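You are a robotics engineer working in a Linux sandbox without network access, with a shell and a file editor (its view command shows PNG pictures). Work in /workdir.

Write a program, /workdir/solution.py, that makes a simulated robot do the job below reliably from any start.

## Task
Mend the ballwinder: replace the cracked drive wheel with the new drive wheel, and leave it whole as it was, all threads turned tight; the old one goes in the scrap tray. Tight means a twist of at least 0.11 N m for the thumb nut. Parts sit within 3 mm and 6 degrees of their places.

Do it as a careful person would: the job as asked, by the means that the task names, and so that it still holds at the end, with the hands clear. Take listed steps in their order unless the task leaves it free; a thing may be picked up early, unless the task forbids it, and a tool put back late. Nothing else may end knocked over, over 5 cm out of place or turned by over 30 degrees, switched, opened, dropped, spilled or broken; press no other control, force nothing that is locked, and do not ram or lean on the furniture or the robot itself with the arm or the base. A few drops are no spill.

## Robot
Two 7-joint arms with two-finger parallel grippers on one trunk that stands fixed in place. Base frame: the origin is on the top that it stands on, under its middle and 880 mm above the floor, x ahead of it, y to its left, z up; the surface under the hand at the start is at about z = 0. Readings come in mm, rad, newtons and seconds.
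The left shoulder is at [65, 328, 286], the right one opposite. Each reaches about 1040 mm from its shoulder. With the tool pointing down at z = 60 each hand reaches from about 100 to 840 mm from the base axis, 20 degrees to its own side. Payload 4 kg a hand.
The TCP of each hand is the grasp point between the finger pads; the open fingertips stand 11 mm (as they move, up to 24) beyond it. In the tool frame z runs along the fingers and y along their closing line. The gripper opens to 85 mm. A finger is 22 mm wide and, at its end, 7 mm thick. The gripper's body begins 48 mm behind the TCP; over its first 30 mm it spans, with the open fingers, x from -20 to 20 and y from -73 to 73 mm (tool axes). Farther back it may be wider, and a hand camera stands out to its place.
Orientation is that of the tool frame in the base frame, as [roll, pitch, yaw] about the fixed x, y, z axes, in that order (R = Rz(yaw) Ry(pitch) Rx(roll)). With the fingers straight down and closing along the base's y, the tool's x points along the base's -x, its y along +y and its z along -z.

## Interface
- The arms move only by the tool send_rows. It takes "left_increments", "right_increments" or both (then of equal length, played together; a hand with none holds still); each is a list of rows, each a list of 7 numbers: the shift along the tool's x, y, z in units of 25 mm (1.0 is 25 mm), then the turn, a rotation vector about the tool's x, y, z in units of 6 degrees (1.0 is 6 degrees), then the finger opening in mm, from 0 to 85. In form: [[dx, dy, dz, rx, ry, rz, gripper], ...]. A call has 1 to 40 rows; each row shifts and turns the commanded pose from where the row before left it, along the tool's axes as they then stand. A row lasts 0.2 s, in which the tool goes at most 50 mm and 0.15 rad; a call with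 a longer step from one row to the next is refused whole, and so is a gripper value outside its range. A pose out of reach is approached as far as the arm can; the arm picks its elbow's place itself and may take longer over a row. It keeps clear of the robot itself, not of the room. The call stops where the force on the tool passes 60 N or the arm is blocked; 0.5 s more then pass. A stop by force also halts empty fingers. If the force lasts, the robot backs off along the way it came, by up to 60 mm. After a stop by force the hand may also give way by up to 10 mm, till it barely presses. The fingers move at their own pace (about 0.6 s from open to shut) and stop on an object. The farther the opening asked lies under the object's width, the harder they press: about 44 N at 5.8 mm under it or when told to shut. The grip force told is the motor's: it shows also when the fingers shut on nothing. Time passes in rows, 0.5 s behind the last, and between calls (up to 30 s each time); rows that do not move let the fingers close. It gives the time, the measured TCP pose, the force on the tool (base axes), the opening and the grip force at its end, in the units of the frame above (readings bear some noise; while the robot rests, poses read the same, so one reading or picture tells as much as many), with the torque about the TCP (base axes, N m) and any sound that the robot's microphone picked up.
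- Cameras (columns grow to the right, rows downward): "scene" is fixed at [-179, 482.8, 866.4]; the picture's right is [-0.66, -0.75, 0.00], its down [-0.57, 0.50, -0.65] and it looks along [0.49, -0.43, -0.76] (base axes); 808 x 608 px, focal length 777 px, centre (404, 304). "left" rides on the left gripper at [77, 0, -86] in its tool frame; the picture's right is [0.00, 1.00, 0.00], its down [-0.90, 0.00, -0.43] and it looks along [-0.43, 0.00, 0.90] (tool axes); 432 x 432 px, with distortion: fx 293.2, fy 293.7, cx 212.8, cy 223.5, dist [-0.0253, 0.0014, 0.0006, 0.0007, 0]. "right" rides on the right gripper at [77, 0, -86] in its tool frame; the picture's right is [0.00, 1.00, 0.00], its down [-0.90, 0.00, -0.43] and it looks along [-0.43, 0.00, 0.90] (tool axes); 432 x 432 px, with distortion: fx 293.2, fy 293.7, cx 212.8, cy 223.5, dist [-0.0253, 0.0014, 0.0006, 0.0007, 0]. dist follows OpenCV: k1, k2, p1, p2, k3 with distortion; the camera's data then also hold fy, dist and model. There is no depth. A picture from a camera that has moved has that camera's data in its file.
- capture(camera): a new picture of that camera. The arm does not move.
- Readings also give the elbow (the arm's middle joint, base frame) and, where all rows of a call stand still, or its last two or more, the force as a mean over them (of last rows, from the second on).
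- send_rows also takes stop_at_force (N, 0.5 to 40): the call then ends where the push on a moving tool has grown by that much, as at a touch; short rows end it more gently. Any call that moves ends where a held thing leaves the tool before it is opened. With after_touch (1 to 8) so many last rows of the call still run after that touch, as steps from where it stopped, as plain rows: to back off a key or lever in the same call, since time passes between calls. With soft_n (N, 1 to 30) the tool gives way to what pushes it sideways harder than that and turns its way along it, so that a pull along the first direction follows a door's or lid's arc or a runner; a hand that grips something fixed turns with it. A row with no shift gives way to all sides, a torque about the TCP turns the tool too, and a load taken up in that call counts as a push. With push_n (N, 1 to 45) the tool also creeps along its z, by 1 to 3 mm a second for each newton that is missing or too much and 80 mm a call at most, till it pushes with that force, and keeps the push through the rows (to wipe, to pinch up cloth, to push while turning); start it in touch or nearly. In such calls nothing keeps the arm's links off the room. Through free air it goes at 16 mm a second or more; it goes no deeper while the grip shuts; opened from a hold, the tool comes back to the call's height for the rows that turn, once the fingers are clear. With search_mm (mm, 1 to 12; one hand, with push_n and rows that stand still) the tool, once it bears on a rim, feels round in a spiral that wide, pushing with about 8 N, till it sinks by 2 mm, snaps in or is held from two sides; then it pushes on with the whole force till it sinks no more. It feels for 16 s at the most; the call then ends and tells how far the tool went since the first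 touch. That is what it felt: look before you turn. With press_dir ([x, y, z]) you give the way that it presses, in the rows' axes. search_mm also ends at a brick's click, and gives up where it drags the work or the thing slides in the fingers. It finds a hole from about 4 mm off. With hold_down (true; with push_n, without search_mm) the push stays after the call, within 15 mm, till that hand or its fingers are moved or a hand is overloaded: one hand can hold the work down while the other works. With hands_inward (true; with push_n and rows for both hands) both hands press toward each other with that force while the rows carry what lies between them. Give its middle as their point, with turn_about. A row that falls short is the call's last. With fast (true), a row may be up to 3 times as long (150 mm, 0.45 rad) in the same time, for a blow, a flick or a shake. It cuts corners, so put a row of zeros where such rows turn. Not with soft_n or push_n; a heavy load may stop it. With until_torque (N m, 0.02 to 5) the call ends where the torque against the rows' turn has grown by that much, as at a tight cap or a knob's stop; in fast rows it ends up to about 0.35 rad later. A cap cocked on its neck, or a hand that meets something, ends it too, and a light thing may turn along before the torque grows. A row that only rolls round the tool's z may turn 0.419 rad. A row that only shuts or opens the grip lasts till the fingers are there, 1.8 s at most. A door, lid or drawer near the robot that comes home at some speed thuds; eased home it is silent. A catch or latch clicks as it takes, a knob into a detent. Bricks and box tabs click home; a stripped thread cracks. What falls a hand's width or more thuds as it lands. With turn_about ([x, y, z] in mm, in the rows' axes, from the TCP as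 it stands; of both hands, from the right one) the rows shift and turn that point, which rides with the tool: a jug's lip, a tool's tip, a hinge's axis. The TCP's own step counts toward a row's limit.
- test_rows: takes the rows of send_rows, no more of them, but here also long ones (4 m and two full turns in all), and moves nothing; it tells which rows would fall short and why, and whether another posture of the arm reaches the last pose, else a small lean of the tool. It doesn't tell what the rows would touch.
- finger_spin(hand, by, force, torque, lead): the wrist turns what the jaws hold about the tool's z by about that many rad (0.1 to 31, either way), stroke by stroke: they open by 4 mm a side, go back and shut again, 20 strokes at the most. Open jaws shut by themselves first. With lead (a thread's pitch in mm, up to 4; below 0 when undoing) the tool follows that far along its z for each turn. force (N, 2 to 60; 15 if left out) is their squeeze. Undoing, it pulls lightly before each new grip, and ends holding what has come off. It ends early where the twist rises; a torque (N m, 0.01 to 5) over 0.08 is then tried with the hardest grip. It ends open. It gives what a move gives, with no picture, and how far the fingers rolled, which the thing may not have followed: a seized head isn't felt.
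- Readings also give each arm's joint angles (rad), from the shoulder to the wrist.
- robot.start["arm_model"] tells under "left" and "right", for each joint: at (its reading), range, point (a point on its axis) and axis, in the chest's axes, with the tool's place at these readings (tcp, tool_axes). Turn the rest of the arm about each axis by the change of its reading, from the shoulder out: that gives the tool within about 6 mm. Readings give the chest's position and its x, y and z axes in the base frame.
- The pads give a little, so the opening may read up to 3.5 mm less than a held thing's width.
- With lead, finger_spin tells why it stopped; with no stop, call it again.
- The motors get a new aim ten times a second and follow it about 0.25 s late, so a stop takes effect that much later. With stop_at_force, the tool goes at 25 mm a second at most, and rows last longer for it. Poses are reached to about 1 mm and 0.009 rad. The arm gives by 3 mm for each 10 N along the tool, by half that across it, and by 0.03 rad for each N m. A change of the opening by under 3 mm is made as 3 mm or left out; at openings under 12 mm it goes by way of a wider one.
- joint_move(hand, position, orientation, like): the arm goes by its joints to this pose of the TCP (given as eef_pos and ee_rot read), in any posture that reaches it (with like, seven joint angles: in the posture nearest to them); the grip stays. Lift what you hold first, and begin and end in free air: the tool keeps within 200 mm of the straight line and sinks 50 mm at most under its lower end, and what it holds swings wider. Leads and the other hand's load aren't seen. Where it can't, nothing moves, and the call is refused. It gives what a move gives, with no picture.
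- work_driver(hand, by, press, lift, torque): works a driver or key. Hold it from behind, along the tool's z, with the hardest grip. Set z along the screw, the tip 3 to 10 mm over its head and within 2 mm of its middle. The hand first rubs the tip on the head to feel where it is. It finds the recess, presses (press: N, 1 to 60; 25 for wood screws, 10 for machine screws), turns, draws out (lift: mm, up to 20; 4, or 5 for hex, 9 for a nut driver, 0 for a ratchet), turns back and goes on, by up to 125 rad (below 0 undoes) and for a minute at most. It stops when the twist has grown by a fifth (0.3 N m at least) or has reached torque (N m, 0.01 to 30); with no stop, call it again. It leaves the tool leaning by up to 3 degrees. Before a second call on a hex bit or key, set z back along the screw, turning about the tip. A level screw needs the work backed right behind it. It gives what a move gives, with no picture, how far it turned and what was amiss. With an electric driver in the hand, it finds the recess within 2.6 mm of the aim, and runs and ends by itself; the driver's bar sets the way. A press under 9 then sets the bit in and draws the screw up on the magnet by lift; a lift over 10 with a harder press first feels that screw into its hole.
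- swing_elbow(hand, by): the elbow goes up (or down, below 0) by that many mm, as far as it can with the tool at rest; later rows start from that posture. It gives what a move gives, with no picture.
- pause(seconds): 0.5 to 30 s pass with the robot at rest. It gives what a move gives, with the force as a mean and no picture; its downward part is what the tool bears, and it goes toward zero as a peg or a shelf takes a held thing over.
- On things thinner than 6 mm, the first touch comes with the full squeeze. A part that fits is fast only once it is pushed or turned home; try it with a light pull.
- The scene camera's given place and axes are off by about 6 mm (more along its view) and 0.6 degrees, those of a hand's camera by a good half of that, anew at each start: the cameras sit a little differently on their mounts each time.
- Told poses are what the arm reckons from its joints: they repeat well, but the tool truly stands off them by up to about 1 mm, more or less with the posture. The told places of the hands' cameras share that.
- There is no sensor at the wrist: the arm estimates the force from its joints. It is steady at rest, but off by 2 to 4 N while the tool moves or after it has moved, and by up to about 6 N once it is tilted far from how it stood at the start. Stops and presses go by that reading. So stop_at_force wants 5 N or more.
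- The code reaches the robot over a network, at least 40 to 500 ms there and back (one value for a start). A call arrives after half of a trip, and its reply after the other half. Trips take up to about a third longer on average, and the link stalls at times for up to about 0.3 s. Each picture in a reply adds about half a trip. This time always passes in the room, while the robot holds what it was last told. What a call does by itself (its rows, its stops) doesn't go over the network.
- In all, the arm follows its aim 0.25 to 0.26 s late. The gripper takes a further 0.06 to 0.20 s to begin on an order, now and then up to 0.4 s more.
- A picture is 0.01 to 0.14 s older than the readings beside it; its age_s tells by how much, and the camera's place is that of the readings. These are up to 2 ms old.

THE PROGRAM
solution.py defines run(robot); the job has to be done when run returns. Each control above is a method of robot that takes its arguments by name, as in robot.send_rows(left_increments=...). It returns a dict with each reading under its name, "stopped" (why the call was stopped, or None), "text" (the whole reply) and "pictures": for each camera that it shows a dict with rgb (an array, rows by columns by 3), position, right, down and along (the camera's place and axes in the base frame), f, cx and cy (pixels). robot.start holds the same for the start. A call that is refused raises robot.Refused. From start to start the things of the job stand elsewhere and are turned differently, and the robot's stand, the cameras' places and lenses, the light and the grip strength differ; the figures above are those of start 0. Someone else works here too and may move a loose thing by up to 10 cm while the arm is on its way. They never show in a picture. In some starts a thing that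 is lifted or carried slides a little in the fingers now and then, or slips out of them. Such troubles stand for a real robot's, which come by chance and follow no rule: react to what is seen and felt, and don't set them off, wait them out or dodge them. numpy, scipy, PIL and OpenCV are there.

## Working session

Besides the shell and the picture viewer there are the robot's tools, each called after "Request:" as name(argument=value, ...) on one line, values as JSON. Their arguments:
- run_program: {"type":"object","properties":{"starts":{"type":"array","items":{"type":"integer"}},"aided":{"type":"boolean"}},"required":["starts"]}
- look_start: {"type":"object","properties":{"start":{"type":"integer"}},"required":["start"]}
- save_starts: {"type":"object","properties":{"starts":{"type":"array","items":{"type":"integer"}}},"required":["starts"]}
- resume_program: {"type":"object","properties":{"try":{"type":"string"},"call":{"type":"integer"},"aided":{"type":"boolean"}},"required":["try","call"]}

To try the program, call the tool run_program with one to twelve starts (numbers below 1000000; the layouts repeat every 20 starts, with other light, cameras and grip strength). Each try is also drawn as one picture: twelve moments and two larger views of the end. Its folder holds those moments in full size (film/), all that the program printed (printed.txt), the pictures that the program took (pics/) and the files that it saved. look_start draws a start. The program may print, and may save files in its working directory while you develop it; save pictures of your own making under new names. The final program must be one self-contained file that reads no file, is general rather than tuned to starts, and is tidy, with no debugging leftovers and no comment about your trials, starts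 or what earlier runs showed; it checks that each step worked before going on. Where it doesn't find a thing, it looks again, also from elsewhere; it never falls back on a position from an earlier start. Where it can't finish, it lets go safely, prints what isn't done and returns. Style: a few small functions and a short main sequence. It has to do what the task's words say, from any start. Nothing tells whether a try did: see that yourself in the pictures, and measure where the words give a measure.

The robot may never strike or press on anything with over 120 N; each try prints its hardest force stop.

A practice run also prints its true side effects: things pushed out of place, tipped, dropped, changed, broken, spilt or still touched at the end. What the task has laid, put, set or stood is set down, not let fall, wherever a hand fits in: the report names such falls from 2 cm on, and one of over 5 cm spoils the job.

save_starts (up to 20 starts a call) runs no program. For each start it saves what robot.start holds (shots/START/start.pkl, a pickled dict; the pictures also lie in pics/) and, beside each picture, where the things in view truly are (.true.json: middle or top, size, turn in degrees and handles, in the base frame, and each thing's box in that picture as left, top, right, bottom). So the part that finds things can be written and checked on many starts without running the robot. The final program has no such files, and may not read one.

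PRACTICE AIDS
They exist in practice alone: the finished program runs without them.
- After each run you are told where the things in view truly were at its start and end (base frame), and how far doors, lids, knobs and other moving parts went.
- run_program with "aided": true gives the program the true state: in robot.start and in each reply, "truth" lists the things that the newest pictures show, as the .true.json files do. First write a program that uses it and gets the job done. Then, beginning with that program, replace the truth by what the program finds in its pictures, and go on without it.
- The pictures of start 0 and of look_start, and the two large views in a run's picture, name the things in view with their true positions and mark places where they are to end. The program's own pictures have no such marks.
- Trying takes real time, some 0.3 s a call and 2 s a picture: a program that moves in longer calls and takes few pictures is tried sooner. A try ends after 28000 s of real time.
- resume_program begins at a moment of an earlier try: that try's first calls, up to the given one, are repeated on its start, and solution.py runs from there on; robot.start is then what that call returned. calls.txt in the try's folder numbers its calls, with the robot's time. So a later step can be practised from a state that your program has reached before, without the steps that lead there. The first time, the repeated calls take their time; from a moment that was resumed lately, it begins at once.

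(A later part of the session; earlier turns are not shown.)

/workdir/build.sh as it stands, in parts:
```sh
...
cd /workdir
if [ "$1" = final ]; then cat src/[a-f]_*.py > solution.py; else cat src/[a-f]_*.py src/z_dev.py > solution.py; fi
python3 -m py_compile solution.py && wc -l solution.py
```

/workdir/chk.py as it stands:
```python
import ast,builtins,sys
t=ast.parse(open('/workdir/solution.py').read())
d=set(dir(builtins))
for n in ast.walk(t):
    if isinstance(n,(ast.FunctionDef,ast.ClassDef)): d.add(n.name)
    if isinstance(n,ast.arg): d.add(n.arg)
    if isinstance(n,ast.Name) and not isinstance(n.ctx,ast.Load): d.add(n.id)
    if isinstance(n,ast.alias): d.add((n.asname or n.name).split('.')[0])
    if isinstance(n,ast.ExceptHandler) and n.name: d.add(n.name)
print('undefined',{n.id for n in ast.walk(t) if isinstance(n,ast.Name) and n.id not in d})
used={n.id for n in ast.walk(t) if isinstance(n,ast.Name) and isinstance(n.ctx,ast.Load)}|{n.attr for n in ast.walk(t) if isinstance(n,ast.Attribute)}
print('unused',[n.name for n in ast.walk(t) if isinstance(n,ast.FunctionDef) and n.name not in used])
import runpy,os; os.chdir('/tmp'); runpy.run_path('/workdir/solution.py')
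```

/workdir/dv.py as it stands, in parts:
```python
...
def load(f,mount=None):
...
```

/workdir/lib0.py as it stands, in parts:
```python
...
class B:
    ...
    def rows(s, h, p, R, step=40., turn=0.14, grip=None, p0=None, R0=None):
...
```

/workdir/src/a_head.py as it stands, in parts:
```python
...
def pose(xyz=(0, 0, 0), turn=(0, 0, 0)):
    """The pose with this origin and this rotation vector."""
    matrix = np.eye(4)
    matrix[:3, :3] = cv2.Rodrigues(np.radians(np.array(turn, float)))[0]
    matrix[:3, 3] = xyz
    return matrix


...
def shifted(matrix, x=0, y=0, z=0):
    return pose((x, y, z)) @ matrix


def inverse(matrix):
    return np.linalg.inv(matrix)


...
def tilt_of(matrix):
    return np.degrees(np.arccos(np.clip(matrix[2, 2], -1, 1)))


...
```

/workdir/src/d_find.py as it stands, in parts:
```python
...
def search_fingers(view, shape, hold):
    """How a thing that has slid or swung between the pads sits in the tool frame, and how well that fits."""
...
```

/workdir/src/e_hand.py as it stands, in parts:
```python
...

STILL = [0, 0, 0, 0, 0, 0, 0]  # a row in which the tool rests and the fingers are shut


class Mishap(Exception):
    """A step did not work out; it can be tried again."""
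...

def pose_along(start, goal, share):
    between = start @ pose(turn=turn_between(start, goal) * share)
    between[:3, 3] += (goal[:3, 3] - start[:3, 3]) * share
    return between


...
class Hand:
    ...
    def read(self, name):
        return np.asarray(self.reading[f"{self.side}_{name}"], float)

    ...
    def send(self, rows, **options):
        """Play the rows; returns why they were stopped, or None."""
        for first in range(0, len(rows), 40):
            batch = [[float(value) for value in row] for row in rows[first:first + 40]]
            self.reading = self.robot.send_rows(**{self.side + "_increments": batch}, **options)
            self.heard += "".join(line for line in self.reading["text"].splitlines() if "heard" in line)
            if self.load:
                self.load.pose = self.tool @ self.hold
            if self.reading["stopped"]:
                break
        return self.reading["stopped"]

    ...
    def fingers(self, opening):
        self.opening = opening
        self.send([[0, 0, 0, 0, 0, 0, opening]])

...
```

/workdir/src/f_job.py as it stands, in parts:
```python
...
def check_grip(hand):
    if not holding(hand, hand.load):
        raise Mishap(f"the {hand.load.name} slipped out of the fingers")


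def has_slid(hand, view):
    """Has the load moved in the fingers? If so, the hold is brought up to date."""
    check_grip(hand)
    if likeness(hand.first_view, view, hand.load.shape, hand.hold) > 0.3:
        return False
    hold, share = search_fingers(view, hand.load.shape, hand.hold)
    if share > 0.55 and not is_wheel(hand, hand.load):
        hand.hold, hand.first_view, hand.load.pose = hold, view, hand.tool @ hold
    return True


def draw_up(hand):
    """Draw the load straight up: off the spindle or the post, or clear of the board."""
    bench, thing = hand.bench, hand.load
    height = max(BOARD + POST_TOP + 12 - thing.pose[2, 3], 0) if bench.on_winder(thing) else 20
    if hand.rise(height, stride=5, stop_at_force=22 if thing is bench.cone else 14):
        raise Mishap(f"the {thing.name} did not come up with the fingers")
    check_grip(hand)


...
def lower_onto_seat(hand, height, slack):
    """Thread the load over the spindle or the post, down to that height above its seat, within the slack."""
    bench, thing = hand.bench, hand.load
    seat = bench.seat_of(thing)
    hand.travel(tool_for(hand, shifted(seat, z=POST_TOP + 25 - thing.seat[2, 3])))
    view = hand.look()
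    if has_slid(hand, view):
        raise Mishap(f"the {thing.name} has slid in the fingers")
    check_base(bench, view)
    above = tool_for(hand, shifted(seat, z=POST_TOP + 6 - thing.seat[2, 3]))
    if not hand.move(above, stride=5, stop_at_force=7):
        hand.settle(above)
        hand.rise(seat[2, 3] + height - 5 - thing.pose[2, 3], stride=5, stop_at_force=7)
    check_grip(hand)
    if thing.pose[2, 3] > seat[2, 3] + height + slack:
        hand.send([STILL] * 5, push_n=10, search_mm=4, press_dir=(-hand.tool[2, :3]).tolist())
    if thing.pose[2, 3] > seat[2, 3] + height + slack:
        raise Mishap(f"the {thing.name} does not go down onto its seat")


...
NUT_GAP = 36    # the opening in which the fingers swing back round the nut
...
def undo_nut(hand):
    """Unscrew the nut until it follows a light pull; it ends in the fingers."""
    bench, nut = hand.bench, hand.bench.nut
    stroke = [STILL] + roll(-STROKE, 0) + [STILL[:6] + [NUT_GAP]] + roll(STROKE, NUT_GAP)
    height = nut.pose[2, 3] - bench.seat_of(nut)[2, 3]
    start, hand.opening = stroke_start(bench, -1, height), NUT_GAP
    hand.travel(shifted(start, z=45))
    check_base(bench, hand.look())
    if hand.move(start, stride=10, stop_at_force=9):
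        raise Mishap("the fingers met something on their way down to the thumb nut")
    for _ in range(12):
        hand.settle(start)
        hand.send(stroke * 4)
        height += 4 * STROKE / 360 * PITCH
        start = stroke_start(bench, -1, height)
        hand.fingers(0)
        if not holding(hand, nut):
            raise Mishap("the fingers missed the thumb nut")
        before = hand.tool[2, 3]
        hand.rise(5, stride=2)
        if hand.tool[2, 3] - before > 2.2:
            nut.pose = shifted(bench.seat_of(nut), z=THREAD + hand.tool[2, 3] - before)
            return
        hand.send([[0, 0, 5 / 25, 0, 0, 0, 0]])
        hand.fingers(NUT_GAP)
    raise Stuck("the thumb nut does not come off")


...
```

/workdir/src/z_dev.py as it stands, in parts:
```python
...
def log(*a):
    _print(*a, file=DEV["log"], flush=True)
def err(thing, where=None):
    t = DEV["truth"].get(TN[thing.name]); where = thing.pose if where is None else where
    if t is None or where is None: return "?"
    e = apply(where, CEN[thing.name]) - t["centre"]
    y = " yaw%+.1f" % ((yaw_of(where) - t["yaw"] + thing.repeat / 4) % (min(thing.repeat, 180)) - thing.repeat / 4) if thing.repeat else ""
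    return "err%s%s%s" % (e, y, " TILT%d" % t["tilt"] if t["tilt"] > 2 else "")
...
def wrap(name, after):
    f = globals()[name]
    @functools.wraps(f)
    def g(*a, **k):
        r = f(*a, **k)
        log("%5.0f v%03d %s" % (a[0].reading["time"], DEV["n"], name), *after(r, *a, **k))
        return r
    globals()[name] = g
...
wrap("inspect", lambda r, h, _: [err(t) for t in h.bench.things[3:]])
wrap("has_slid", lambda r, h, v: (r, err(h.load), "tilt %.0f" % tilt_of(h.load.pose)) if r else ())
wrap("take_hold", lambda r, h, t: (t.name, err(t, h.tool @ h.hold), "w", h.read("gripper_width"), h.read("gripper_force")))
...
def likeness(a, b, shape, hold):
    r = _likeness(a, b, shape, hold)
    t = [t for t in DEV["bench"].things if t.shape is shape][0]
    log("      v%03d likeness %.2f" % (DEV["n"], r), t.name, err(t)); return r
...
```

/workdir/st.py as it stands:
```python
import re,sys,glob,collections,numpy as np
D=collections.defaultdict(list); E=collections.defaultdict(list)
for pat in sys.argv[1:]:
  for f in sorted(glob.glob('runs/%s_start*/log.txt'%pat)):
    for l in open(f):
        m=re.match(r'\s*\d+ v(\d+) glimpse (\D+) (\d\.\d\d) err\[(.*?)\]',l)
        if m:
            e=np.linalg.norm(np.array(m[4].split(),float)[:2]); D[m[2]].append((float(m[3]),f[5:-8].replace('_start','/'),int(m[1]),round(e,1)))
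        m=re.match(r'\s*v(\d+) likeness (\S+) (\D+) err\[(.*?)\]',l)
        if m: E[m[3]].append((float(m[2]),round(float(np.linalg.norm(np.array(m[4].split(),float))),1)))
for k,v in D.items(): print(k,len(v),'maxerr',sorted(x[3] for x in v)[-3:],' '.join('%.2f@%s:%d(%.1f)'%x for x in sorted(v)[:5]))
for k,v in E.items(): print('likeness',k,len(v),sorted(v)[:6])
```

Request:
run_program(starts=[109,110,111,112,113,115,116,117], aided=true)

```text
start 109: the program ran to its end; ended at 693 s after 392 calls; force stops 0; side effects: none; picture: runs/020_start109/film.png
truly, at the start (base frame, mm): drive wheel middle [322.0, 307.0, 25.0], turned -90.0 degrees; winder bridge middle [254.0, 18.0, 69.0], turned -90.0 degrees; winder crank middle [246.0, -36.0, 99.0], turned -120.0 degrees; winder cone middle [254.0, 57.0, 119.0], turned -90.0 degrees; thumb nut middle [254.0, -20.0, 99.0], turned -90.0 degrees; cracked drive wheel middle [254.0, -20.0, 51.0], turned -90.0 degrees; scrap tray top [360.0, -305.0, 16.0], turned -90.0 degrees; paste dauber middle [500.0, 270.0, 30.0], turned 90.0 degrees; leaflet middle [580.0, -128.0, 133.0], turned -90.0 degrees; paste pot middle [510.0, 350.0, 15.0], turned -90.0 degrees; scrap tray middle [360.0, -305.0, 25.0], turned -90.0 degrees; winder repair board middle [320.0, 15.0, 6.0], turned -90.0 degrees; ballwinder base middle [254.0, 15.0, 71.0], turned -90.0 degrees; pattern weight middle [620.0, 420.0, 23.0], turned 90.0 degrees; yellow t-shirt middle [589.0, -437.0, 38.0], its own corners (two of the hem, then the upper outer ends) [[508.0, -446.0, 6.0], [573.0, -432.0, 6.0], [638.0, -536.0, 6.0], [532.0, -370.0, 6.0]], the middle of its top edge [669.0, -459.0, 6.0], 19% lying open; card embosser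 crank middle [790.0, 238.0, 115.0], turned to 0.0 degrees (shut 0.0, open 360.0)
truly, at the end (base frame, mm): drive wheel middle [253.0, -21.0, 51.0], turned -147.0 degrees; winder bridge middle [254.0, 18.0, 69.0], turned -90.0 degrees; winder crank middle [245.0, -37.0, 99.0], turned -119.0 degrees; winder cone middle [254.0, 56.0, 119.0], turned -90.0 degrees; thumb nut middle [253.0, -21.0, 99.0], turned 80.0 degrees; cracked drive wheel middle [360.0, -305.0, 29.0], turned -143.0 degrees; scrap tray top [360.0, -305.0, 16.0], turned -90.0 degrees; ballwinder base middle [253.0, 14.0, 71.0], turned -90.0 degrees; winder repair board middle [320.0, 15.0, 6.0], turned -90.0 degrees; paste pot middle [510.0, 350.0, 15.0], turned -90.0 degrees; paste dauber middle [500.0, 270.0, 30.0], turned 90.0 degrees; ink pad middle [299.0, 660.0, 8.0], turned -90.0 degrees; leaflet middle [580.0, -128.0, 133.0], turned -90.0 degrees; scrap tray middle [360.0, -305.0, 25.0], turned -90.0 degrees; repair ticket middle [430.0, 660.0, 1.0], turned -90.0 degrees; pattern weight middle [620.0, 420.0, 23.0], turned 90.0 degrees
truly, parts that move: card embosser crank turns from 0 (shut) to 360 (open) degrees: 0 at the start, 0 to 0 on the way, 0 at the end; gummed tape dispenser lever turns from 0 (shut) to 65 (open) degrees: -0 at the start, -0 to -0 on the way, -0 at the end; card embosser roller turns from 0 (shut) to 360 (open) degrees: 0 at the start, 0 to 0 on the way, 0 at the end; card embosser lower roller turns from 0 (shut) to 360 (open) degrees: 0 at the start, 0 to 0 on the way, 0 at the end; card embosser roller yoke slides from 0 (shut) to 4 (open) mm: 0 at the start, 0 to 0 on the way, 0 at the end

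start 110: the program ran to its end; ended at 1477 s after 820 calls; force stops 0; side effects: mend base was pushed out of place; picture: runs/020_start110/film.png
truly, at the start (base frame, mm): drive wheel middle [340.0, 354.0, 25.0], turned 100.0 degrees; winder bridge middle [254.0, 68.0, 69.0], turned -90.0 degrees; winder crank middle [246.0, 14.0, 99.0], turned -120.0 degrees; winder cone middle [254.0, 107.0, 119.0], turned -90.0 degrees; thumb nut middle [254.0, 30.0, 99.0], turned -90.0 degrees; cracked drive wheel middle [254.0, 30.0, 51.0], turned -90.0 degrees; scrap tray top [360.0, -255.0, 16.0], turned -90.0 degrees; leaflet middle [580.0, -78.0, 133.0], turned -90.0 degrees; paste dauber middle [500.0, 320.0, 30.0], turned 90.0 degrees; paste pot middle [510.0, 400.0, 15.0], turned -90.0 degrees; scrap tray middle [360.0, -255.0, 25.0], turned -90.0 degrees; pattern weight middle [620.0, 470.0, 23.0], turned 90.0 degrees; card embosser crank middle [790.0, 288.0, 115.0], turned to 0.0 degrees (shut 0.0, open 360.0); winder repair board middle [320.0, 65.0, 6.0], turned -90.0 degrees; ballwinder base middle [254.0, 65.0, 71.0], turned -90.0 degrees; pattern weight middle [620.0, 550.0, 23.0], turned 90.0 degrees
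truly, at the end (base frame, mm): drive wheel middle [261.0, -34.0, 51.0], turned 35.0 degrees; winder bridge middle [263.0, 4.0, 69.0], turned -93.0 degrees; winder crank middle [265.0, -18.0, 99.0], turned 76.0 degrees; winder cone middle [265.0, 42.0, 119.0], turned -93.0 degrees; thumb nut middle [261.0, -34.0, 99.0], turned 11.0 degrees; cracked drive wheel middle [360.0, -254.0, 29.0], turned -138.0 degrees; scrap tray top [360.0, -254.0, 16.0], turned -90.0 degrees; ballwinder base middle [263.0, 1.0, 71.0], turned -93.0 degrees; winder repair board middle [320.0, 66.0, 6.0], turned -90.0 degrees; scrap tray middle [360.0, -254.0, 25.0], turned -90.0 degrees; paste pot middle [510.0, 400.0, 15.0], turned -90.0 degrees; paste dauber middle [500.0, 320.0, 30.0], turned 90.0 degrees; leaflet middle [580.0, -78.0, 133.0], turned -90.0 degrees; pattern weight middle [620.0, 470.0, 23.0], turned 90.0 degrees; ink pad middle [299.0, 710.0, 8.0], turned -90.0 degrees; repair ticket middle [430.0, 710.0, 1.0], turned -90.0 degrees
truly, parts that move: card embosser crank turns from 0 (shut) to 360 (open) degrees: 0 at the start, 0 to 0 on the way, 0 at the end; card embosser roller turns from 0 (shut) to 360 (open) degrees: 0 at the start, 0 to 0 on the way, 0 at the end; card embosser lower roller turns from 0 (shut) to 360 (open) degrees: 0 at the start, 0 to 0 on the way, 0 at the end
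Once more: the thumb nut is not seen on its seat.
Once more: the thumb nut is not seen on its seat.
Not sure that the crank sits as it should.

start 111: the program ran to its end; ended at 629 s after 397 calls; force stops 0; side effects: none; picture: runs/020_start111/film.png
truly, at the start (base frame, mm): drive wheel middle [309.0, 307.0, 25.0], turned -34.0 degrees; winder bridge middle [254.0, 68.0, 69.0], turned -90.0 degrees; winder crank middle [246.0, 14.0, 99.0], turned -120.0 degrees; winder cone middle [254.0, 107.0, 119.0], turned -90.0 degrees; thumb nut middle [254.0, 30.0, 99.0], turned -90.0 degrees; cracked drive wheel middle [254.0, 30.0, 51.0], turned -90.0 degrees; scrap tray top [360.0, -255.0, 16.0], turned -90.0 degrees; paste dauber middle [500.0, 320.0, 30.0], turned 90.0 degrees; leaflet middle [592.0, -68.0, 133.0], turned -90.0 degrees; paste pot middle [510.0, 400.0, 15.0], turned -90.0 degrees; scrap tray middle [360.0, -255.0, 25.0], turned -90.0 degrees; ballwinder base middle [254.0, 65.0, 71.0], turned -90.0 degrees; winder repair board middle [320.0, 65.0, 6.0], turned -90.0 degrees
truly, at the end (base frame, mm): drive wheel middle [254.0, 30.0, 51.0], turned -85.0 degrees; winder bridge middle [254.0, 68.0, 69.0], turned -90.0 degrees; winder crank middle [245.0, 14.0, 99.0], turned -120.0 degrees; winder cone middle [254.0, 106.0, 119.0], turned -89.0 degrees; thumb nut middle [254.0, 30.0, 99.0], turned 77.0 degrees; cracked drive wheel middle [361.0, -256.0, 29.0], turned -138.0 degrees; ballwinder base middle [254.0, 65.0, 71.0], turned -90.0 degrees; winder repair board middle [320.0, 65.0, 6.0], turned -90.0 degrees; paste pot middle [510.0, 400.0, 15.0], turned -90.0 degrees; paste dauber middle [500.0, 320.0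, 30.0], turned 90.0 degrees; scrap tray middle [360.0, -255.0, 25.0], turned -90.0 degrees; leaflet middle [592.0, -68.0, 133.0], turned -90.0 degrees; pattern weight middle [620.0, 470.0, 23.0], turned 90.0 degrees; pattern weight middle [620.0, 550.0, 23.0], turned 90.0 degrees
truly, parts that move: card embosser roller turns from 0 (shut) to 360 (open) degrees: 0 at the start, 0 to 0 on the way, 0 at the end; card embosser lower roller turns from 0 (shut) to 360 (open) degrees: 0 at the start, 0 to 0 on the way, 0 at the end

start 112: the program ran to its end; ended at 1033 s after 611 calls; force stops 0; side effects: none; picture: runs/020_start112/film.png
truly, at the start (base frame, mm): drive wheel middle [357.0, 353.0, 25.0], turned -36.0 degrees; winder bridge middle [254.0, 68.0, 69.0], turned -90.0 degrees; winder crank middle [246.0, 14.0, 99.0], turned -120.0 degrees; winder cone middle [254.0, 107.0, 119.0], turned -90.0 degrees; thumb nut middle [254.0, 30.0, 99.0], turned -90.0 degrees; cracked drive wheel middle [254.0, 30.0, 51.0], turned -90.0 degrees; scrap tray top [360.0, -255.0, 16.0], turned -90.0 degrees; leaflet middle [597.0, -68.0, 133.0], turned -91.0 degrees; scrap tray middle [360.0, -255.0, 25.0], turned -90.0 degrees; paste dauber middle [500.0, 320.0, 30.0], turned 90.0 degrees; paste pot middle [510.0, 400.0, 15.0], turned -90.0 degrees; winder repair board middle [320.0, 65.0, 6.0], turned -90.0 degrees; ballwinder base middle [254.0, 65.0, 71.0], turned -90.0 degrees; yellow t-shirt middle [589.0, -387.0, 38.0], its own corners (two of the hem, then the upper outer ends) [[508.0, -396.0, 6.0], [573.0, -382.0, 6.0], [638.0, -486.0, 6.0], [532.0, -320.0, 6.0]], the middle of its top edge [669.0, -409.0, 6.0], 19% lying open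; sewing basket middle [580.0, -402.0, 45.0], turned -90.0 degrees
truly, at the end (base frame, mm): drive wheel middle [259.0, 2.0, 51.0], turned -97.0 degrees; winder bridge middle [258.0, 41.0, 69.0], turned -89.0 degrees; winder crank middle [259.0, 19.0, 99.0], turned 89.0 degrees; winder cone middle [257.0, 79.0, 119.0], turned -87.0 degrees; thumb nut middle [259.0, 2.0, 99.0], turned 170.0 degrees; cracked drive wheel middle [361.0, -255.0, 29.0], turned -141.0 degrees; scrap tray top [360.0, -255.0, 16.0], turned -90.0 degrees; ballwinder base middle [258.0, 37.0, 71.0], turned -89.0 degrees; winder repair board middle [320.0, 65.0, 6.0], turned -90.0 degrees; paste pot middle [510.0, 400.0, 15.0], turned -90.0 degrees; paste dauber middle [500.0, 320.0, 30.0], turned 90.0 degrees; scrap tray middle [360.0, -255.0, 25.0], turned -90.0 degrees; leaflet middle [597.0, -68.0, 133.0], turned -91.0 degrees; pattern weight middle [620.0, 470.0, 23.0], turned 90.0 degrees; ink pad middle [299.0, 710.0, 8.0], turned -90.0 degrees; repair ticket middle [430.0, 710.0, 1.0], turned -90.0 degrees
truly, parts that move: packing table top center drawer slides from 0 (shut) to 288 (open) mm: 0 at the start, 0 to 0 on the way, 0 at the end; card embosser roller turns from 0 (shut) to 360 (open) degrees: 0 at the start, 0 to 0 on the way, 0 at the end; card embosser lower roller turns from 0 (shut) to 360 (open) degrees: 0 at the start, 0 to 0 on the way, 0 at the end
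Once more: the cracked wheel did not come up with the fingers.
Once more: the thumb nut is not seen on its seat.
Not sure that the crank sits as it should.

start 113: the program ran to its end; ended at 824 s after 449 calls; force stops 0; side effects: none; picture: runs/020_start113/film.png
truly, at the start (base frame, mm): drive wheel middle [324.0, 327.0, 25.0], turned 38.0 degrees; winder bridge middle [254.0, 68.0, 69.0], turned -90.0 degrees; winder crank middle [246.0, 14.0, 99.0], turned -120.0 degrees; winder cone middle [254.0, 107.0, 119.0], turned -90.0 degrees; thumb nut middle [254.0, 30.0, 99.0], turned -90.0 degrees; cracked drive wheel middle [254.0, 30.0, 51.0], turned -90.0 degrees; scrap tray top [360.0, -255.0, 16.0], turned -90.0 degrees; leaflet middle [580.0, -78.0, 133.0], turned -90.0 degrees; paste dauber middle [500.0, 320.0, 30.0], turned 90.0 degrees; paste pot middle [510.0, 400.0, 15.0], turned -90.0 degrees; winder repair board middle [320.0, 65.0, 6.0], turned -90.0 degrees; scrap tray middle [360.0, -255.0, 25.0], turned -90.0 degrees; ballwinder base middle [254.0, 65.0, 71.0], turned -90.0 degrees; pattern weight middle [620.0, 470.0, 23.0], turned 90.0 degrees; card embosser crank middle [790.0, 288.0, 115.0], turned to 0.0 degrees (shut 0.0, open 360.0)
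truly, at the end (base frame, mm): drive wheel middle [253.0, 29.0, 51.0], turned -18.0 degrees; winder bridge middle [254.0, 68.0, 69.0], turned -90.0 degrees; winder crank middle [246.0, 14.0, 99.0], turned -119.0 degrees; winder cone middle [254.0, 106.0, 119.0], turned -89.0 degrees; thumb nut middle [254.0, 30.0, 99.0], turned 77.0 degrees; cracked drive wheel middle [360.0, -255.0, 29.0], turned -138.0 degrees; scrap tray top [360.0, -255.0, 16.0], turned -90.0 degrees; ballwinder base middle [254.0, 65.0, 71.0], turned -90.0 degrees; winder repair board middle [320.0, 65.0, 6.0], turned -90.0 degrees; paste pot middle [510.0, 400.0, 15.0], turned -90.0 degrees; paste dauber middle [500.0, 320.0, 30.0], turned 90.0 degrees; scrap tray middle [360.0, -255.0, 25.0], turned -90.0 degrees; leaflet middle [580.0, -78.0, 133.0], turned -90.0 degrees; pattern weight middle [620.0, 470.0, 23.0], turned 90.0 degrees; repair ticket middle [430.0, 710.0, 1.0], turned -90.0 degrees; pattern weight middle [620.0, 550.0, 23.0], turned 90.0 degrees
truly, parts that move: card embosser crank turns from 0 (shut) to 360 (open) degrees: 0 at the start, 0 to 0 on the way, 0 at the end; card embosser roller turns from 0 (shut) to 360 (open) degrees: 0 at the start, 0 to 0 on the way, 0 at the end; card embosser lower roller turns from 0 (shut) to 360 (open) degrees: 0 at the start, 0 to 0 on the way, 0 at the end
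Once more: the bridge has slid in the fingers.
Once more: the bridge is not between the fingers.
Once more: the crank has slid in the fingers.

start 115: the program ran to its end; ended at 923 s after 598 calls; force stops 0; side effects: none; picture: runs/020_start115/film.png
truly, at the start (base frame, mm): drive wheel middle [348.0, 329.0, 25.0], turned -72.0 degrees; winder bridge middle [254.0, 68.0, 69.0], turned -90.0 degrees; winder crank middle [246.0, 14.0, 99.0], turned -120.0 degrees; winder cone middle [254.0, 107.0, 119.0], turned -90.0 degrees; thumb nut middle [254.0, 30.0, 99.0], turned -90.0 degrees; cracked drive wheel middle [254.0, 30.0, 51.0], turned -90.0 degrees; scrap tray top [360.0, -255.0, 16.0], turned -90.0 degrees; leaflet middle [595.0, -73.0, 133.0], turned -92.0 degrees; paste dauber middle [500.0, 320.0, 30.0], turned 90.0 degrees; scrap tray middle [360.0, -255.0, 25.0], turned -90.0 degrees; winder repair board middle [320.0, 65.0, 6.0], turned -90.0 degrees; ballwinder base middle [254.0, 65.0, 71.0], turned -90.0 degrees; paste pot middle [510.0, 400.0, 15.0], turned -90.0 degrees; yellow t-shirt middle [589.0, -388.0, 38.0], its own corners (two of the hem, then the upper outer ends) [[507.0, -396.0, 6.0], [573.0, -383.0, 6.0], [637.0, -486.0, 6.0], [531.0, -320.0, 6.0]], the middle of its top edge [669.0, -409.0, 6.0], 19% lying open; card embosser pressure lever middle [827.0, 32.0, 116.0], turned to -40.0 degrees (shut -40.0, open 10.0); card embosser crank middle [790.0, 288.0, 115.0], turned to 0.0 degrees (shut 0.0, open 360.0)
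truly, at the end (base frame, mm): drive wheel middle [252.0, 17.0, 51.0], turned -130.0 degrees; winder bridge middle [252.0, 56.0, 69.0], turned -91.0 degrees; winder crank middle [244.0, 1.0, 99.0], turned -119.0 degrees; winder cone middle [252.0, 94.0, 119.0], turned -90.0 degrees; thumb nut middle [252.0, 17.0, 99.0], turned -156.0 degrees; cracked drive wheel middle [362.0, -255.0, 29.0], turned -138.0 degrees; scrap tray top [360.0, -255.0, 16.0], turned -90.0 degrees; ballwinder base middle [252.0, 52.0, 71.0], turned -90.0 degrees; winder repair board middle [320.0, 65.0, 6.0], turned -90.0 degrees; paste pot middle [510.0, 400.0, 15.0], turned -90.0 degrees; paste dauber middle [500.0, 320.0, 30.0], turned 90.0 degrees; scrap tray middle [360.0, -255.0, 25.0], turned -90.0 degrees; leaflet middle [595.0, -73.0, 133.0], turned -92.0 degrees
truly, parts that move: card embosser pressure lever turns from -40 (shut) to 10 (open) degrees: -40 at the start, -40 to -40 on the way, -40 at the end; card embosser crank turns from 0 (shut) to 360 (open) degrees: 0 at the start, 0 to 0 on the way, 0 at the end; card embosser roller turns from 0 (shut) to 360 (open) degrees: 0 at the start, 0 to 0 on the way, 0 at the end; card embosser roller yoke slides from 0 (shut) to 4 (open) mm: 0 at the start, 0 to 0 on the way, 0 at the end; card embosser lower roller turns from 0 (shut) to 360 (open) degrees: 0 at the start, 0 to 0 on the way, 0 at the end
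Once more: the thumb nut is not seen on its seat.

start 116: the program ran to its end; ended at 625 s after 400 calls; force stops 0; side effects: none; picture: runs/020_start116/film.png
truly, at the start (base frame, mm): drive wheel middle [330.0, 335.0, 25.0], turned -131.0 degrees; winder bridge middle [254.0, 68.0, 69.0], turned -90.0 degrees; winder crank middle [246.0, 14.0, 99.0], turned -120.0 degrees; winder cone middle [254.0, 107.0, 119.0], turned -90.0 degrees; thumb nut middle [254.0, 30.0, 99.0], turned -90.0 degrees; cracked drive wheel middle [254.0, 30.0, 51.0], turned -90.0 degrees; scrap tray top [360.0, -255.0, 16.0], turned -90.0 degrees; leaflet middle [602.0, -70.0, 133.0], turned -91.0 degrees; paste dauber middle [500.0, 320.0, 30.0], turned 90.0 degrees; paste pot middle [510.0, 400.0, 15.0], turned -90.0 degrees; scrap tray middle [360.0, -255.0, 25.0], turned -90.0 degrees; pattern weight middle [620.0, 470.0, 23.0], turned 90.0 degrees; winder repair board middle [320.0, 65.0, 6.0], turned -90.0 degrees; card embosser crank middle [790.0, 288.0, 115.0], turned to 0.0 degrees (shut 0.0, open 360.0); pattern weight middle [620.0, 550.0, 23.0], turned 90.0 degrees; ballwinder base middle [254.0, 65.0, 71.0], turned -90.0 degrees
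truly, at the end (base frame, mm): drive wheel middle [253.0, 30.0, 51.0], turned 170.0 degrees; winder bridge middle [253.0, 69.0, 69.0], turned -90.0 degrees; winder crank middle [246.0, 14.0, 99.0], turned -119.0 degrees; winder cone middle [254.0, 106.0, 119.0], turned -90.0 degrees; thumb nut middle [254.0, 30.0, 99.0], turned 70.0 degrees; cracked drive wheel middle [361.0, -255.0, 29.0], turned -138.0 degrees; scrap tray top [360.0, -255.0, 16.0], turned -90.0 degrees; ballwinder base middle [254.0, 65.0, 71.0], turned -90.0 degrees; winder repair board middle [320.0, 65.0, 6.0], turned -90.0 degrees; paste dauber middle [500.0, 320.0, 30.0], turned 90.0 degrees; scrap tray middle [360.0, -255.0, 25.0], turned -90.0 degrees; leaflet middle [602.0, -70.0, 133.0], turned -91.0 degrees; ink pad middle [300.0, 710.0, 8.0], turned -90.0 degrees; pattern weight middle [620.0, 470.0, 23.0], turned 90.0 degrees; repair ticket middle [430.0, 710.0, 1.0], turned -90.0 degrees; pattern weight middle [620.0, 550.0, 23.0], turned 90.0 degrees
truly, parts that move: card embosser crank turns from 0 (shut) to 360 (open) degrees: 0 at the start, 0 to 0 on the way, 0 at the end; card embosser pressure lever turns from -40 (shut) to 10 (open) degrees: -40 at the start, -40 to -40 on the way, -40 at the end; card embosser roller turns from 0 (shut) to 360 (open) degrees: 0 at the start, 0 to 0 on the way, 0 at the end; card embosser roller yoke slides from 0 (shut) to 4 (open) mm: 0 at the start, 0 to 0 on the way, 0 at the end; card embosser lower roller turns from 0 (shut) to 360 (open) degrees: 0 at the start, 0 to 0 on the way, 0 at the end
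Once more: the bridge is not between the fingers.

start 117: the program ran to its end; ended at 1016 s after 632 calls; force stops 0; side effects: none; picture: runs/020_start117/film.png
truly, at the start (base frame, mm): drive wheel middle [357.0, 321.0, 25.0], turned 150.0 degrees; winder bridge middle [254.0, 68.0, 69.0], turned -90.0 degrees; winder crank middle [246.0, 14.0, 99.0], turned -120.0 degrees; winder cone middle [254.0, 107.0, 119.0], turned -90.0 degrees; thumb nut middle [254.0, 30.0, 99.0], turned -90.0 degrees; cracked drive wheel middle [254.0, 30.0, 51.0], turned -90.0 degrees; scrap tray top [360.0, -255.0, 16.0], turned -90.0 degrees; paste dauber middle [500.0, 320.0, 30.0], turned 90.0 degrees; leaflet middle [580.0, -78.0, 133.0], turned -90.0 degrees; winder repair board middle [320.0, 65.0, 6.0], turned -90.0 degrees; ballwinder base middle [254.0, 65.0, 71.0], turned -90.0 degrees; paste pot middle [510.0, 400.0, 15.0], turned -90.0 degrees; scrap tray middle [360.0, -255.0, 25.0], turned -90.0 degrees; card embosser crank middle [790.0, 288.0, 115.0], turned to 0.0 degrees (shut 0.0, open 360.0); pattern weight middle [620.0, 470.0, 23.0], turned 90.0 degrees
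truly, at the end (base frame, mm): drive wheel middle [257.0, 3.0, 51.0], turned 96.0 degrees; winder bridge middle [256.0, 42.0, 69.0], turned -88.0 degrees; winder crank middle [247.0, -12.0, 99.0], turned -123.0 degrees; winder cone middle [255.0, 80.0, 119.0], turned -88.0 degrees; thumb nut middle [257.0, 3.0, 99.0], turned -150.0 degrees; cracked drive wheel middle [359.0, -254.0, 29.0], turned -139.0 degrees; scrap tray top [360.0, -255.0, 16.0], turned -90.0 degrees; ballwinder base middle [256.0, 38.0, 71.0], turned -89.0 degrees; winder repair board middle [320.0, 65.0, 6.0], turned -90.0 degrees; paste pot middle [510.0, 400.0, 15.0], turned -90.0 degrees; paste dauber middle [500.0, 320.0, 30.0], turned 90.0 degrees; scrap tray middle [360.0, -255.0, 25.0], turned -90.0 degrees; leaflet middle [580.0, -78.0, 133.0], turned -90.0 degrees; pattern weight middle [620.0, 470.0, 23.0], turned 90.0 degrees
truly, parts that move: card embosser crank turns from 0 (shut) to 360 (open) degrees: 0 at the start, 0 to 0 on the way, 0 at the end; card embosser roller turns from 0 (shut) to 360 (open) degrees: 0 at the start, 0 to 0 on the way, 0 at the end; card embosser roller yoke slides from 0 (shut) to 4 (open) mm: 0 at the start, 0 to 0 on the way, 0 at the end; card embosser lower roller turns from 0 (shut) to 360 (open) degrees: 0 at the start, 0 to 0 on the way, 0 at the end; card embosser pressure lever turns from -40 (shut) to 10 (open) degrees: -40 at the start, -40 to -40 on the way, -40 at the end
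Once more: the bridge has slid in the fingers.
Once more: the right hand did not get where it was sent.
Once more: the thumb nut is not seen on its seat.
```

```bash
cd /workdir; for s in 109 110 111 112 113 115 116 117; do echo == $s;  grep -E ">>|!!|send|screw|has_slid True" runs/020_start$s/log.txt | grep -v -E "heard: (pop|snap)|new wheel is in" | cut -c1-170 | sed 's/stopped in row/r/; s/the torque grew by the amount asked/TQ/; s/ (right hand)//; s/     send \[\]//; s/ None$//' | awk '/TQ/{printf "%s:%s ", $1,$3; next} {print}' | head -14; done
```

```text
== 109
  246 v022 has_slid True err[ 0.1 -0.1  0.5] yaw-0.2 tilt 0
660:4: 668:2: 677:2:   679 v057 screw_down 6.11 [ 0.6  0.5 -0.5  2.   0.4  0.7  0.8]
== 110
  257 v024 has_slid True err[-0.6 -0.1  0.7] yaw-0.5 tilt 0
479:4: 666:4: 674:2: 682:3:   684 v059 screw_down 6.12 [ 0.8  0.5 -0.3  1.9  0.2  0.8  0.9]
   >> Once more: the thumb nut is not seen on its seat.
   !! thumb nut believed [253.6  29.9  87. ] tool [253.7  27.6 173.3] w 28.1 true ([253.0, 27.0, 145.0], 72.0, 19, [128.0, 162.0])
1008:4: 1062:2: 1069:3: 1077:2:  1078 v066 screw_down 6.23 [ 0.7  0.5 -0.5  2.   0.3  0.8  0.8]
 1080     send ['r 2: the held thing left the tool; the commanded pose is now the measured one'] stopped in row 2 (right hand): the held thing l
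   >> Once more: the thumb nut is not seen on its seat.
   !! thumb nut believed [257.1   3.6  87. ] tool [257.1   3.8 175.8] w 0.0 true ([261.0, -33.0, 99.0], -156.0, 0, [87.0, 110.0])
1315:4: 1445:4: 1454:2: 1461:2:  1463 v073 screw_down 6.10 [ 0.5  0.5 -0.7  2.1  0.5  0.8  0.7]
   >> Not sure that the crank sits as it should.
== 111
  227 v022 has_slid True err[-0.4  0.2  0.8] yaw-0.2 tilt 0
416:3: 602:2: 608:2: 615:2:   616 v057 screw_down 6.16 [ 0.8  0.5 -0.3  1.9  0.2  0.8  0.9]
== 112
  235 v022 has_slid True err[ 0.5 -0.9 -0.1] yaw+0.4 tilt 1
  265     send ['r 12: the held thing left the tool; the commanded pose is now the measured one'] stopped in row 12 (right hand): the held thing
   >> Once more: the cracked wheel did not come up with the fingers.
   !! cracked wheel believed [253.6  29.7  95.4] tool [253.8  29.8 133.4] w 0.0 true ([254.0, 30.0, 51.0], -94.0, 0, [38.0, 64.0])
511:4: 639:4: 647:2: 650:2:   652 v063 screw_down 6.12 [ 0.6  0.6 -0.7  1.9  0.5  0.9  0.6]
  653     send ['r 2: the held thing left the tool; the commanded pose is now the measured one'] stopped in row 2 (right hand): the held thing l
   >> Once more: the thumb nut is not seen on its seat.
   !! thumb nut believed [253.7  29.7  87. ] tool [253.8  30.9 177.3] w 0.0 true ([259.0, 3.0, 99.0], 61.0, 0, [87.0, 110.0])
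891:4: 1004:4: 1012:2: 1019:2:  1020 v070 screw_down 6.13 [ 0.4  0.6 -0.9  2.   0.6  0.9  0.5]
   >> Not sure that the crank sits as it should.
== 113
  243 v022 has_slid True err[ 0.8 -0.7  1.1] yaw-0.7 tilt 0
  357 v042 has_slid True err[-0.2 -0.7  0.8] yaw-0.3 tilt 0
   >> Once more: the bridge has slid in the fingers.
   !! bridge believed [252.8  68.3 119.8] tool [252.8  68.7 149.6] w 32.0 true ([253.0, 69.0, 124.0], -89.0, 0, [119.0, 129.0])
   >> Once more: the bridge is not between the fingers.
   !! bridge believed [398.5 119.7  12. ] tool [398.6 119.9  37.7] w 46.4 true ([368.0, 216.0, 17.0], -89.0, 0, [12.0, 22.0])
  494 v066 has_slid True err[-0.6 -1.   0.3] yaw-1.0 TILT3 tilt 4
   >> Once more: the crank has slid in the fingers.
   !! crank believed [254.4  31.3 125.5] tool [241.7   8.8 151.2] w 20.4 true ([246.0, 16.0, 149.0], -118.0, 3, [123.0, 176.0])
795:4: 804:2: 808:2:   809 v080 screw_down 6.18 [ 0.7  0.6 -0.6  1.9  0.4  0.8  0.7]
== 115
  215 v022 has_slid True err[ 0.2 -0.8  0.5] yaw+0.1 tilt 1
556:4: 563:2: 569:2:   570 v057 screw_down 6.12 [ 0.8  0.5 -0.3  1.9  0.2  0.8  0.9]
  571     send ['r 2: the held thing left the tool; the commanded pose is now the measured one'] stopped in row 2 (right hand): the held thing l
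   >> Once more: the thumb nut is not seen on its seat.
   !! thumb nut believed [254.5  29.   87. ] tool [255.5  28.7 176.1] w 0.0 true ([252.0, 18.0, 99.0], 63.0, 0, [87.0, 110.0])
898:4: 904:2: 911:2:   912 v064 screw_down 6.16 [ 0.6  0.5 -0.6  1.9  0.4  0.8  0.7]
== 116
  230 v022 has_slid True err[-0.6  0.6  0.1] yaw+0.2 tilt 1
   >> Once more: the bridge is not between the fingers.
   !! bridge believed [397.9 124.2  12. ] tool [397.8 124.   37.3] w 46.0 true ([397.0, 202.0, 17.0], -90.0, 0, [12.0, 22.0])
433:2: 599:3: 606:3: 612:2:   613 v062 screw_down 6.17 [ 0.7  0.5 -0.5  1.9  0.3  0.8  0.8]
== 117
  226 v022 has_slid True err[-0.2 -0.3  1.4] yaw-0.1 tilt 0
  259 v028 has_slid True err[-0.4 -0.1  7.1] tilt 1
  311 r 5 (left hand): it sank and bears again, or is held from two sides [255.3  30.6  38. ]
  334 v042 has_slid True err[-0.9 -1.3 -1.2] yaw+0.2 tilt 1
   >> Once more: the bridge has slid in the fingers.
   !! bridge believed [252.1  67.7 120.8] tool [252.1  69.  150.6] w 31.9 true ([253.0, 69.0, 127.0], -90.0, 0, [122.0, 132.0])
  338 v044 has_slid True err[0.1 0.1 0.7] yaw+0.2 tilt 1
  339     send ['r 1: the held thing left the tool; the commanded pose is now the measured one'] stopped in row 1 (right hand): the held thing l
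   >> Once more: the right hand did not get where it was sent.
   !! bridge believed [398.1 121.1  46.8] tool [398.  120.9  77.1] w 0.0 true ([395.0, 122.0, 17.0], -94.0, 0, [12.0, 22.0])
634:4: 642:2: 649:3:   650 v066 screw_down 6.21 [ 0.8  0.5 -0.4  1.9  0.3  0.8  0.8]
  652     send ['r 2: the held thing left the tool; the commanded pose is now the measured one'] stopped in row 2 (right hand): the held thing l
   >> Once more: the thumb nut is not seen on its seat.
   !! thumb nut believed [253.   30.1  87. ] tool [253.8  31.2 174.8] w 0.0 true ([257.0, 4.0, 99.0], 56.0, 0, [87.0, 110.0])
```

```bash
cd /workdir && python3 - <<'E'
s=open('src/e_hand.py').read()
s=s.replace('''        """Play the rows; returns why they were stopped, or None."""
''','''        """Play the rows; returns why they were stopped, or None."""
        self.opening = rows[-1][6]
''')
s=s.replace('''        self.opening = opening
        self.send([[0, 0, 0, 0, 0, 0, opening]])''','''        self.send([grip_row(opening)])''')
s=s.replace('''STILL = [0, 0, 0, 0, 0, 0, 0]  # a row in which the tool rests and the fingers are shut


''','')
s=s.replace('''def pose_along(''','''def grip_row(opening):
    return [0, 0, 0, 0, 0, 0, opening]


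def pose_along(''')
open('src/e_hand.py','w').write(s)
s=open('src/f_job.py').read()
s=s.replace("STILL[:6] + [NUT_GAP]","grip_row(NUT_GAP)").replace("STILL","grip_row(0)")
a=s.index('def has_slid'); b=s.index('def draw_up')
s=s[:a]+'''def follow_slide(hand, view):
    """See whether the load has sunk or swung in the fingers, and bring the hold up to date."""
    thing = hand.load
    check_grip(hand)
    if likeness(hand.first_view, view, thing.shape, hand.hold) < 0.3:
        hold, share = search_fingers(view, thing.shape, hand.hold)
        seen = hand.tool @ hold
        if share > 0.55:
            thing.pose = seen if tilt_of(seen) > 7 else shifted(thing.pose, z=seen[2, 3] - thing.pose[2, 3])
            hand.hold, hand.first_view = inverse(hand.tool) @ thing.pose, view


'''+s[b:]
s=s.replace("    has_slid(hand, view)\n","    follow_slide(hand, view)\n")
s=s.replace('''    if has_slid(hand, view):
        raise Mishap(f"the {thing.name} has slid in the fingers")
''','''    follow_slide(hand, view)
    if tilt_of(thing.pose) > 7:
        raise Mishap(f"the {thing.name} has swung in the fingers")
''')
open('src/f_job.py','w').write(s)
s=open('src/z_dev.py').read()
s=s.replace('wrap("has_slid", lambda r, h, v: (r, err(h.load), "tilt %.0f" % tilt_of(h.load.pose)) if r else ())','wrap("follow_slide", lambda r, h, v: ("SLID", h.load.name, err(h.load), "tilt %.0f" % tilt_of(h.load.pose)) if h.first_view is v else ())')
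open('src/z_dev.py','w').write(s)
E
./build.sh; python3 chk.py; grep -h likeness runs/020*/log.txt | awk '$3<0.45' | cut -c7-90; python3 st.py 020
cat > lg.sh <<'E'
#!/bin/bash
for d in /workdir/runs/$1_start*; do echo; echo == ${d##*/};  grep -E ">>|!!|send|screw|SLID" $d/log.txt | grep -v -E "heard: (pop|snap)|new wheel is in" | sed 's/; the commanded pose is now the measured one//; s/stopped in row/r/g; s/the torque grew by the amount asked/TQ/; s/ (right hand)//; s/     send \[\]//; s/ None$//; s/] r [0-9].*the tool/]/' | cut -c1-170| awk '/TQ/{printf "%s:%s ", $1,$3; next} /screw_down/{print "depth",$4; next} {print}' | head -${2:-16}; done
E
chmod +x lg.sh
```

```text
1144 solution.py
undefined set()
unused []
v022 likeness 0.30 bridge err[ 0.4 -0.1 -0.1] yaw-0.2
v024 likeness 0.20 bridge err[-0.3 -1.6  0.1] yaw-0.5
v022 likeness 0.24 bridge err[-0.2 -1.5  0.2] yaw-0.2
v022 likeness 0.11 bridge err[ 0.6 -1.2  0.6] yaw+0.4
v022 likeness -0.04 bridge err[ 0.8 -0.8  3.4] yaw-0.7
v042 likeness -0.19 bridge err[-0.3 -0.8  5.1] yaw-0.3
v066 likeness -0.36 crank err[-1.2 -1.7  0.8] yaw-1.0 TILT3
v022 likeness 0.25 bridge err[ 0.3 -1.9  0.3] yaw+0.1
v022 likeness 0.19 bridge err[-0.6  1.2 -0. ] yaw+0.2
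v022 likeness 0.17 bridge err[-0.4 -0.7  0.6] yaw-0.1
v028 likeness 0.03 cracked wheel err[-0.4 -0.1  7.1]
v042 likeness -0.14 bridge err[-0.9  0.1  2.5] yaw+0.2
v044 likeness -0.14 bridge err[ 0.  -0.9  1.2] yaw+0.2
thumb nut 37 maxerr [np.float64(26.4), np.float64(27.2), np.float64(36.8)] 0.03@020/112:64(27.2) 0.07@020/117:67(26.4) 0.14@020/110:60(3.0) 0.24@020/110:67(36.8) 0.26@020/115:58(11.3)
crank 51 maxerr [np.float64(1.8), np.float64(2.0), np.float64(2.1)] 0.62@020/112:10(1.0) 0.63@020/111:50(1.2) 0.66@020/111:10(2.0) 0.66@020/115:10(0.5) 0.68@020/115:50(0.6)
cone 48 maxerr [np.float64(1.2), np.float64(1.3), np.float64(1.3)] 0.81@020/109:44(0.3) 0.83@020/116:49(0.9) 0.84@020/111:44(0.6) 0.86@020/109:18(0.3) 0.87@020/115:44(0.7)
bridge 57 maxerr [np.float64(1.8), np.float64(77.8), np.float64(101.0)] 0.00@020/113:49(101.0) 0.24@020/116:40(77.8) 0.64@020/115:43(0.8) 0.67@020/112:19(0.9) 0.67@020/112:49(0.8)
cracked wheel 26 maxerr [np.float64(0.9), np.float64(1.1), np.float64(1.1)] 0.98@020/112:32(0.1) 0.98@020/113:26(0.2) 0.98@020/115:26(0.9) 0.99@020/109:26(0.4) 0.99@020/109:29(0.8)
scrap tray 8 maxerr [np.float64(0.8), np.float64(0.9), np.float64(1.7)] 0.79@020/112:34(0.7) 0.82@020/116:28(0.8) 0.85@020/111:28(0.5) 0.85@020/115:28(1.7) 0.85@020/117:28(0.4)
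new wheel 24 maxerr [np.float64(1.4), np.float64(1.7), np.float64(2.7)] 0.92@020/110:37(0.5) 0.98@020/112:41(0.9) 0.99@020/113:35(0.6) 1.00@020/109:34(0.5) 1.00@020/109:35(0.9)
likeness thumb nut 21 [(0.5, 0.5), (0.5, 1.1), (0.58, 1.0), (0.6, 0.8), (0.6, 1.0), (0.66, 0.2)]
likeness crank 18 [(-0.36, 2.2), (0.48, 0.6), (0.5, 1.6), (0.52, 1.9), (0.53, 1.2), (0.53, 1.3)]
likeness cone 16 [(0.61, 0.3), (0.61, 0.7), (0.63, 2.0), (0.67, 0.9), (0.7, 1.0), (0.72, 0.5)]
likeness bridge 20 [(-0.19, 5.2), (-0.14, 1.5), (-0.14, 2.7), (-0.04, 3.6), (0.11, 1.5), (0.17, 1.0)]
likeness cracked wheel 8 [(0.03, 7.1), (0.75, 1.5), (0.76, 0.7), (0.76, 1.0), (0.79, 0.8), (0.8, 0.5)]
likeness new wheel 8 [(0.86, 1.4), (0.91, 0.3), (0.91, 1.4), (0.93, 1.2), (0.93, 1.8), (0.93, 1.8)]
```

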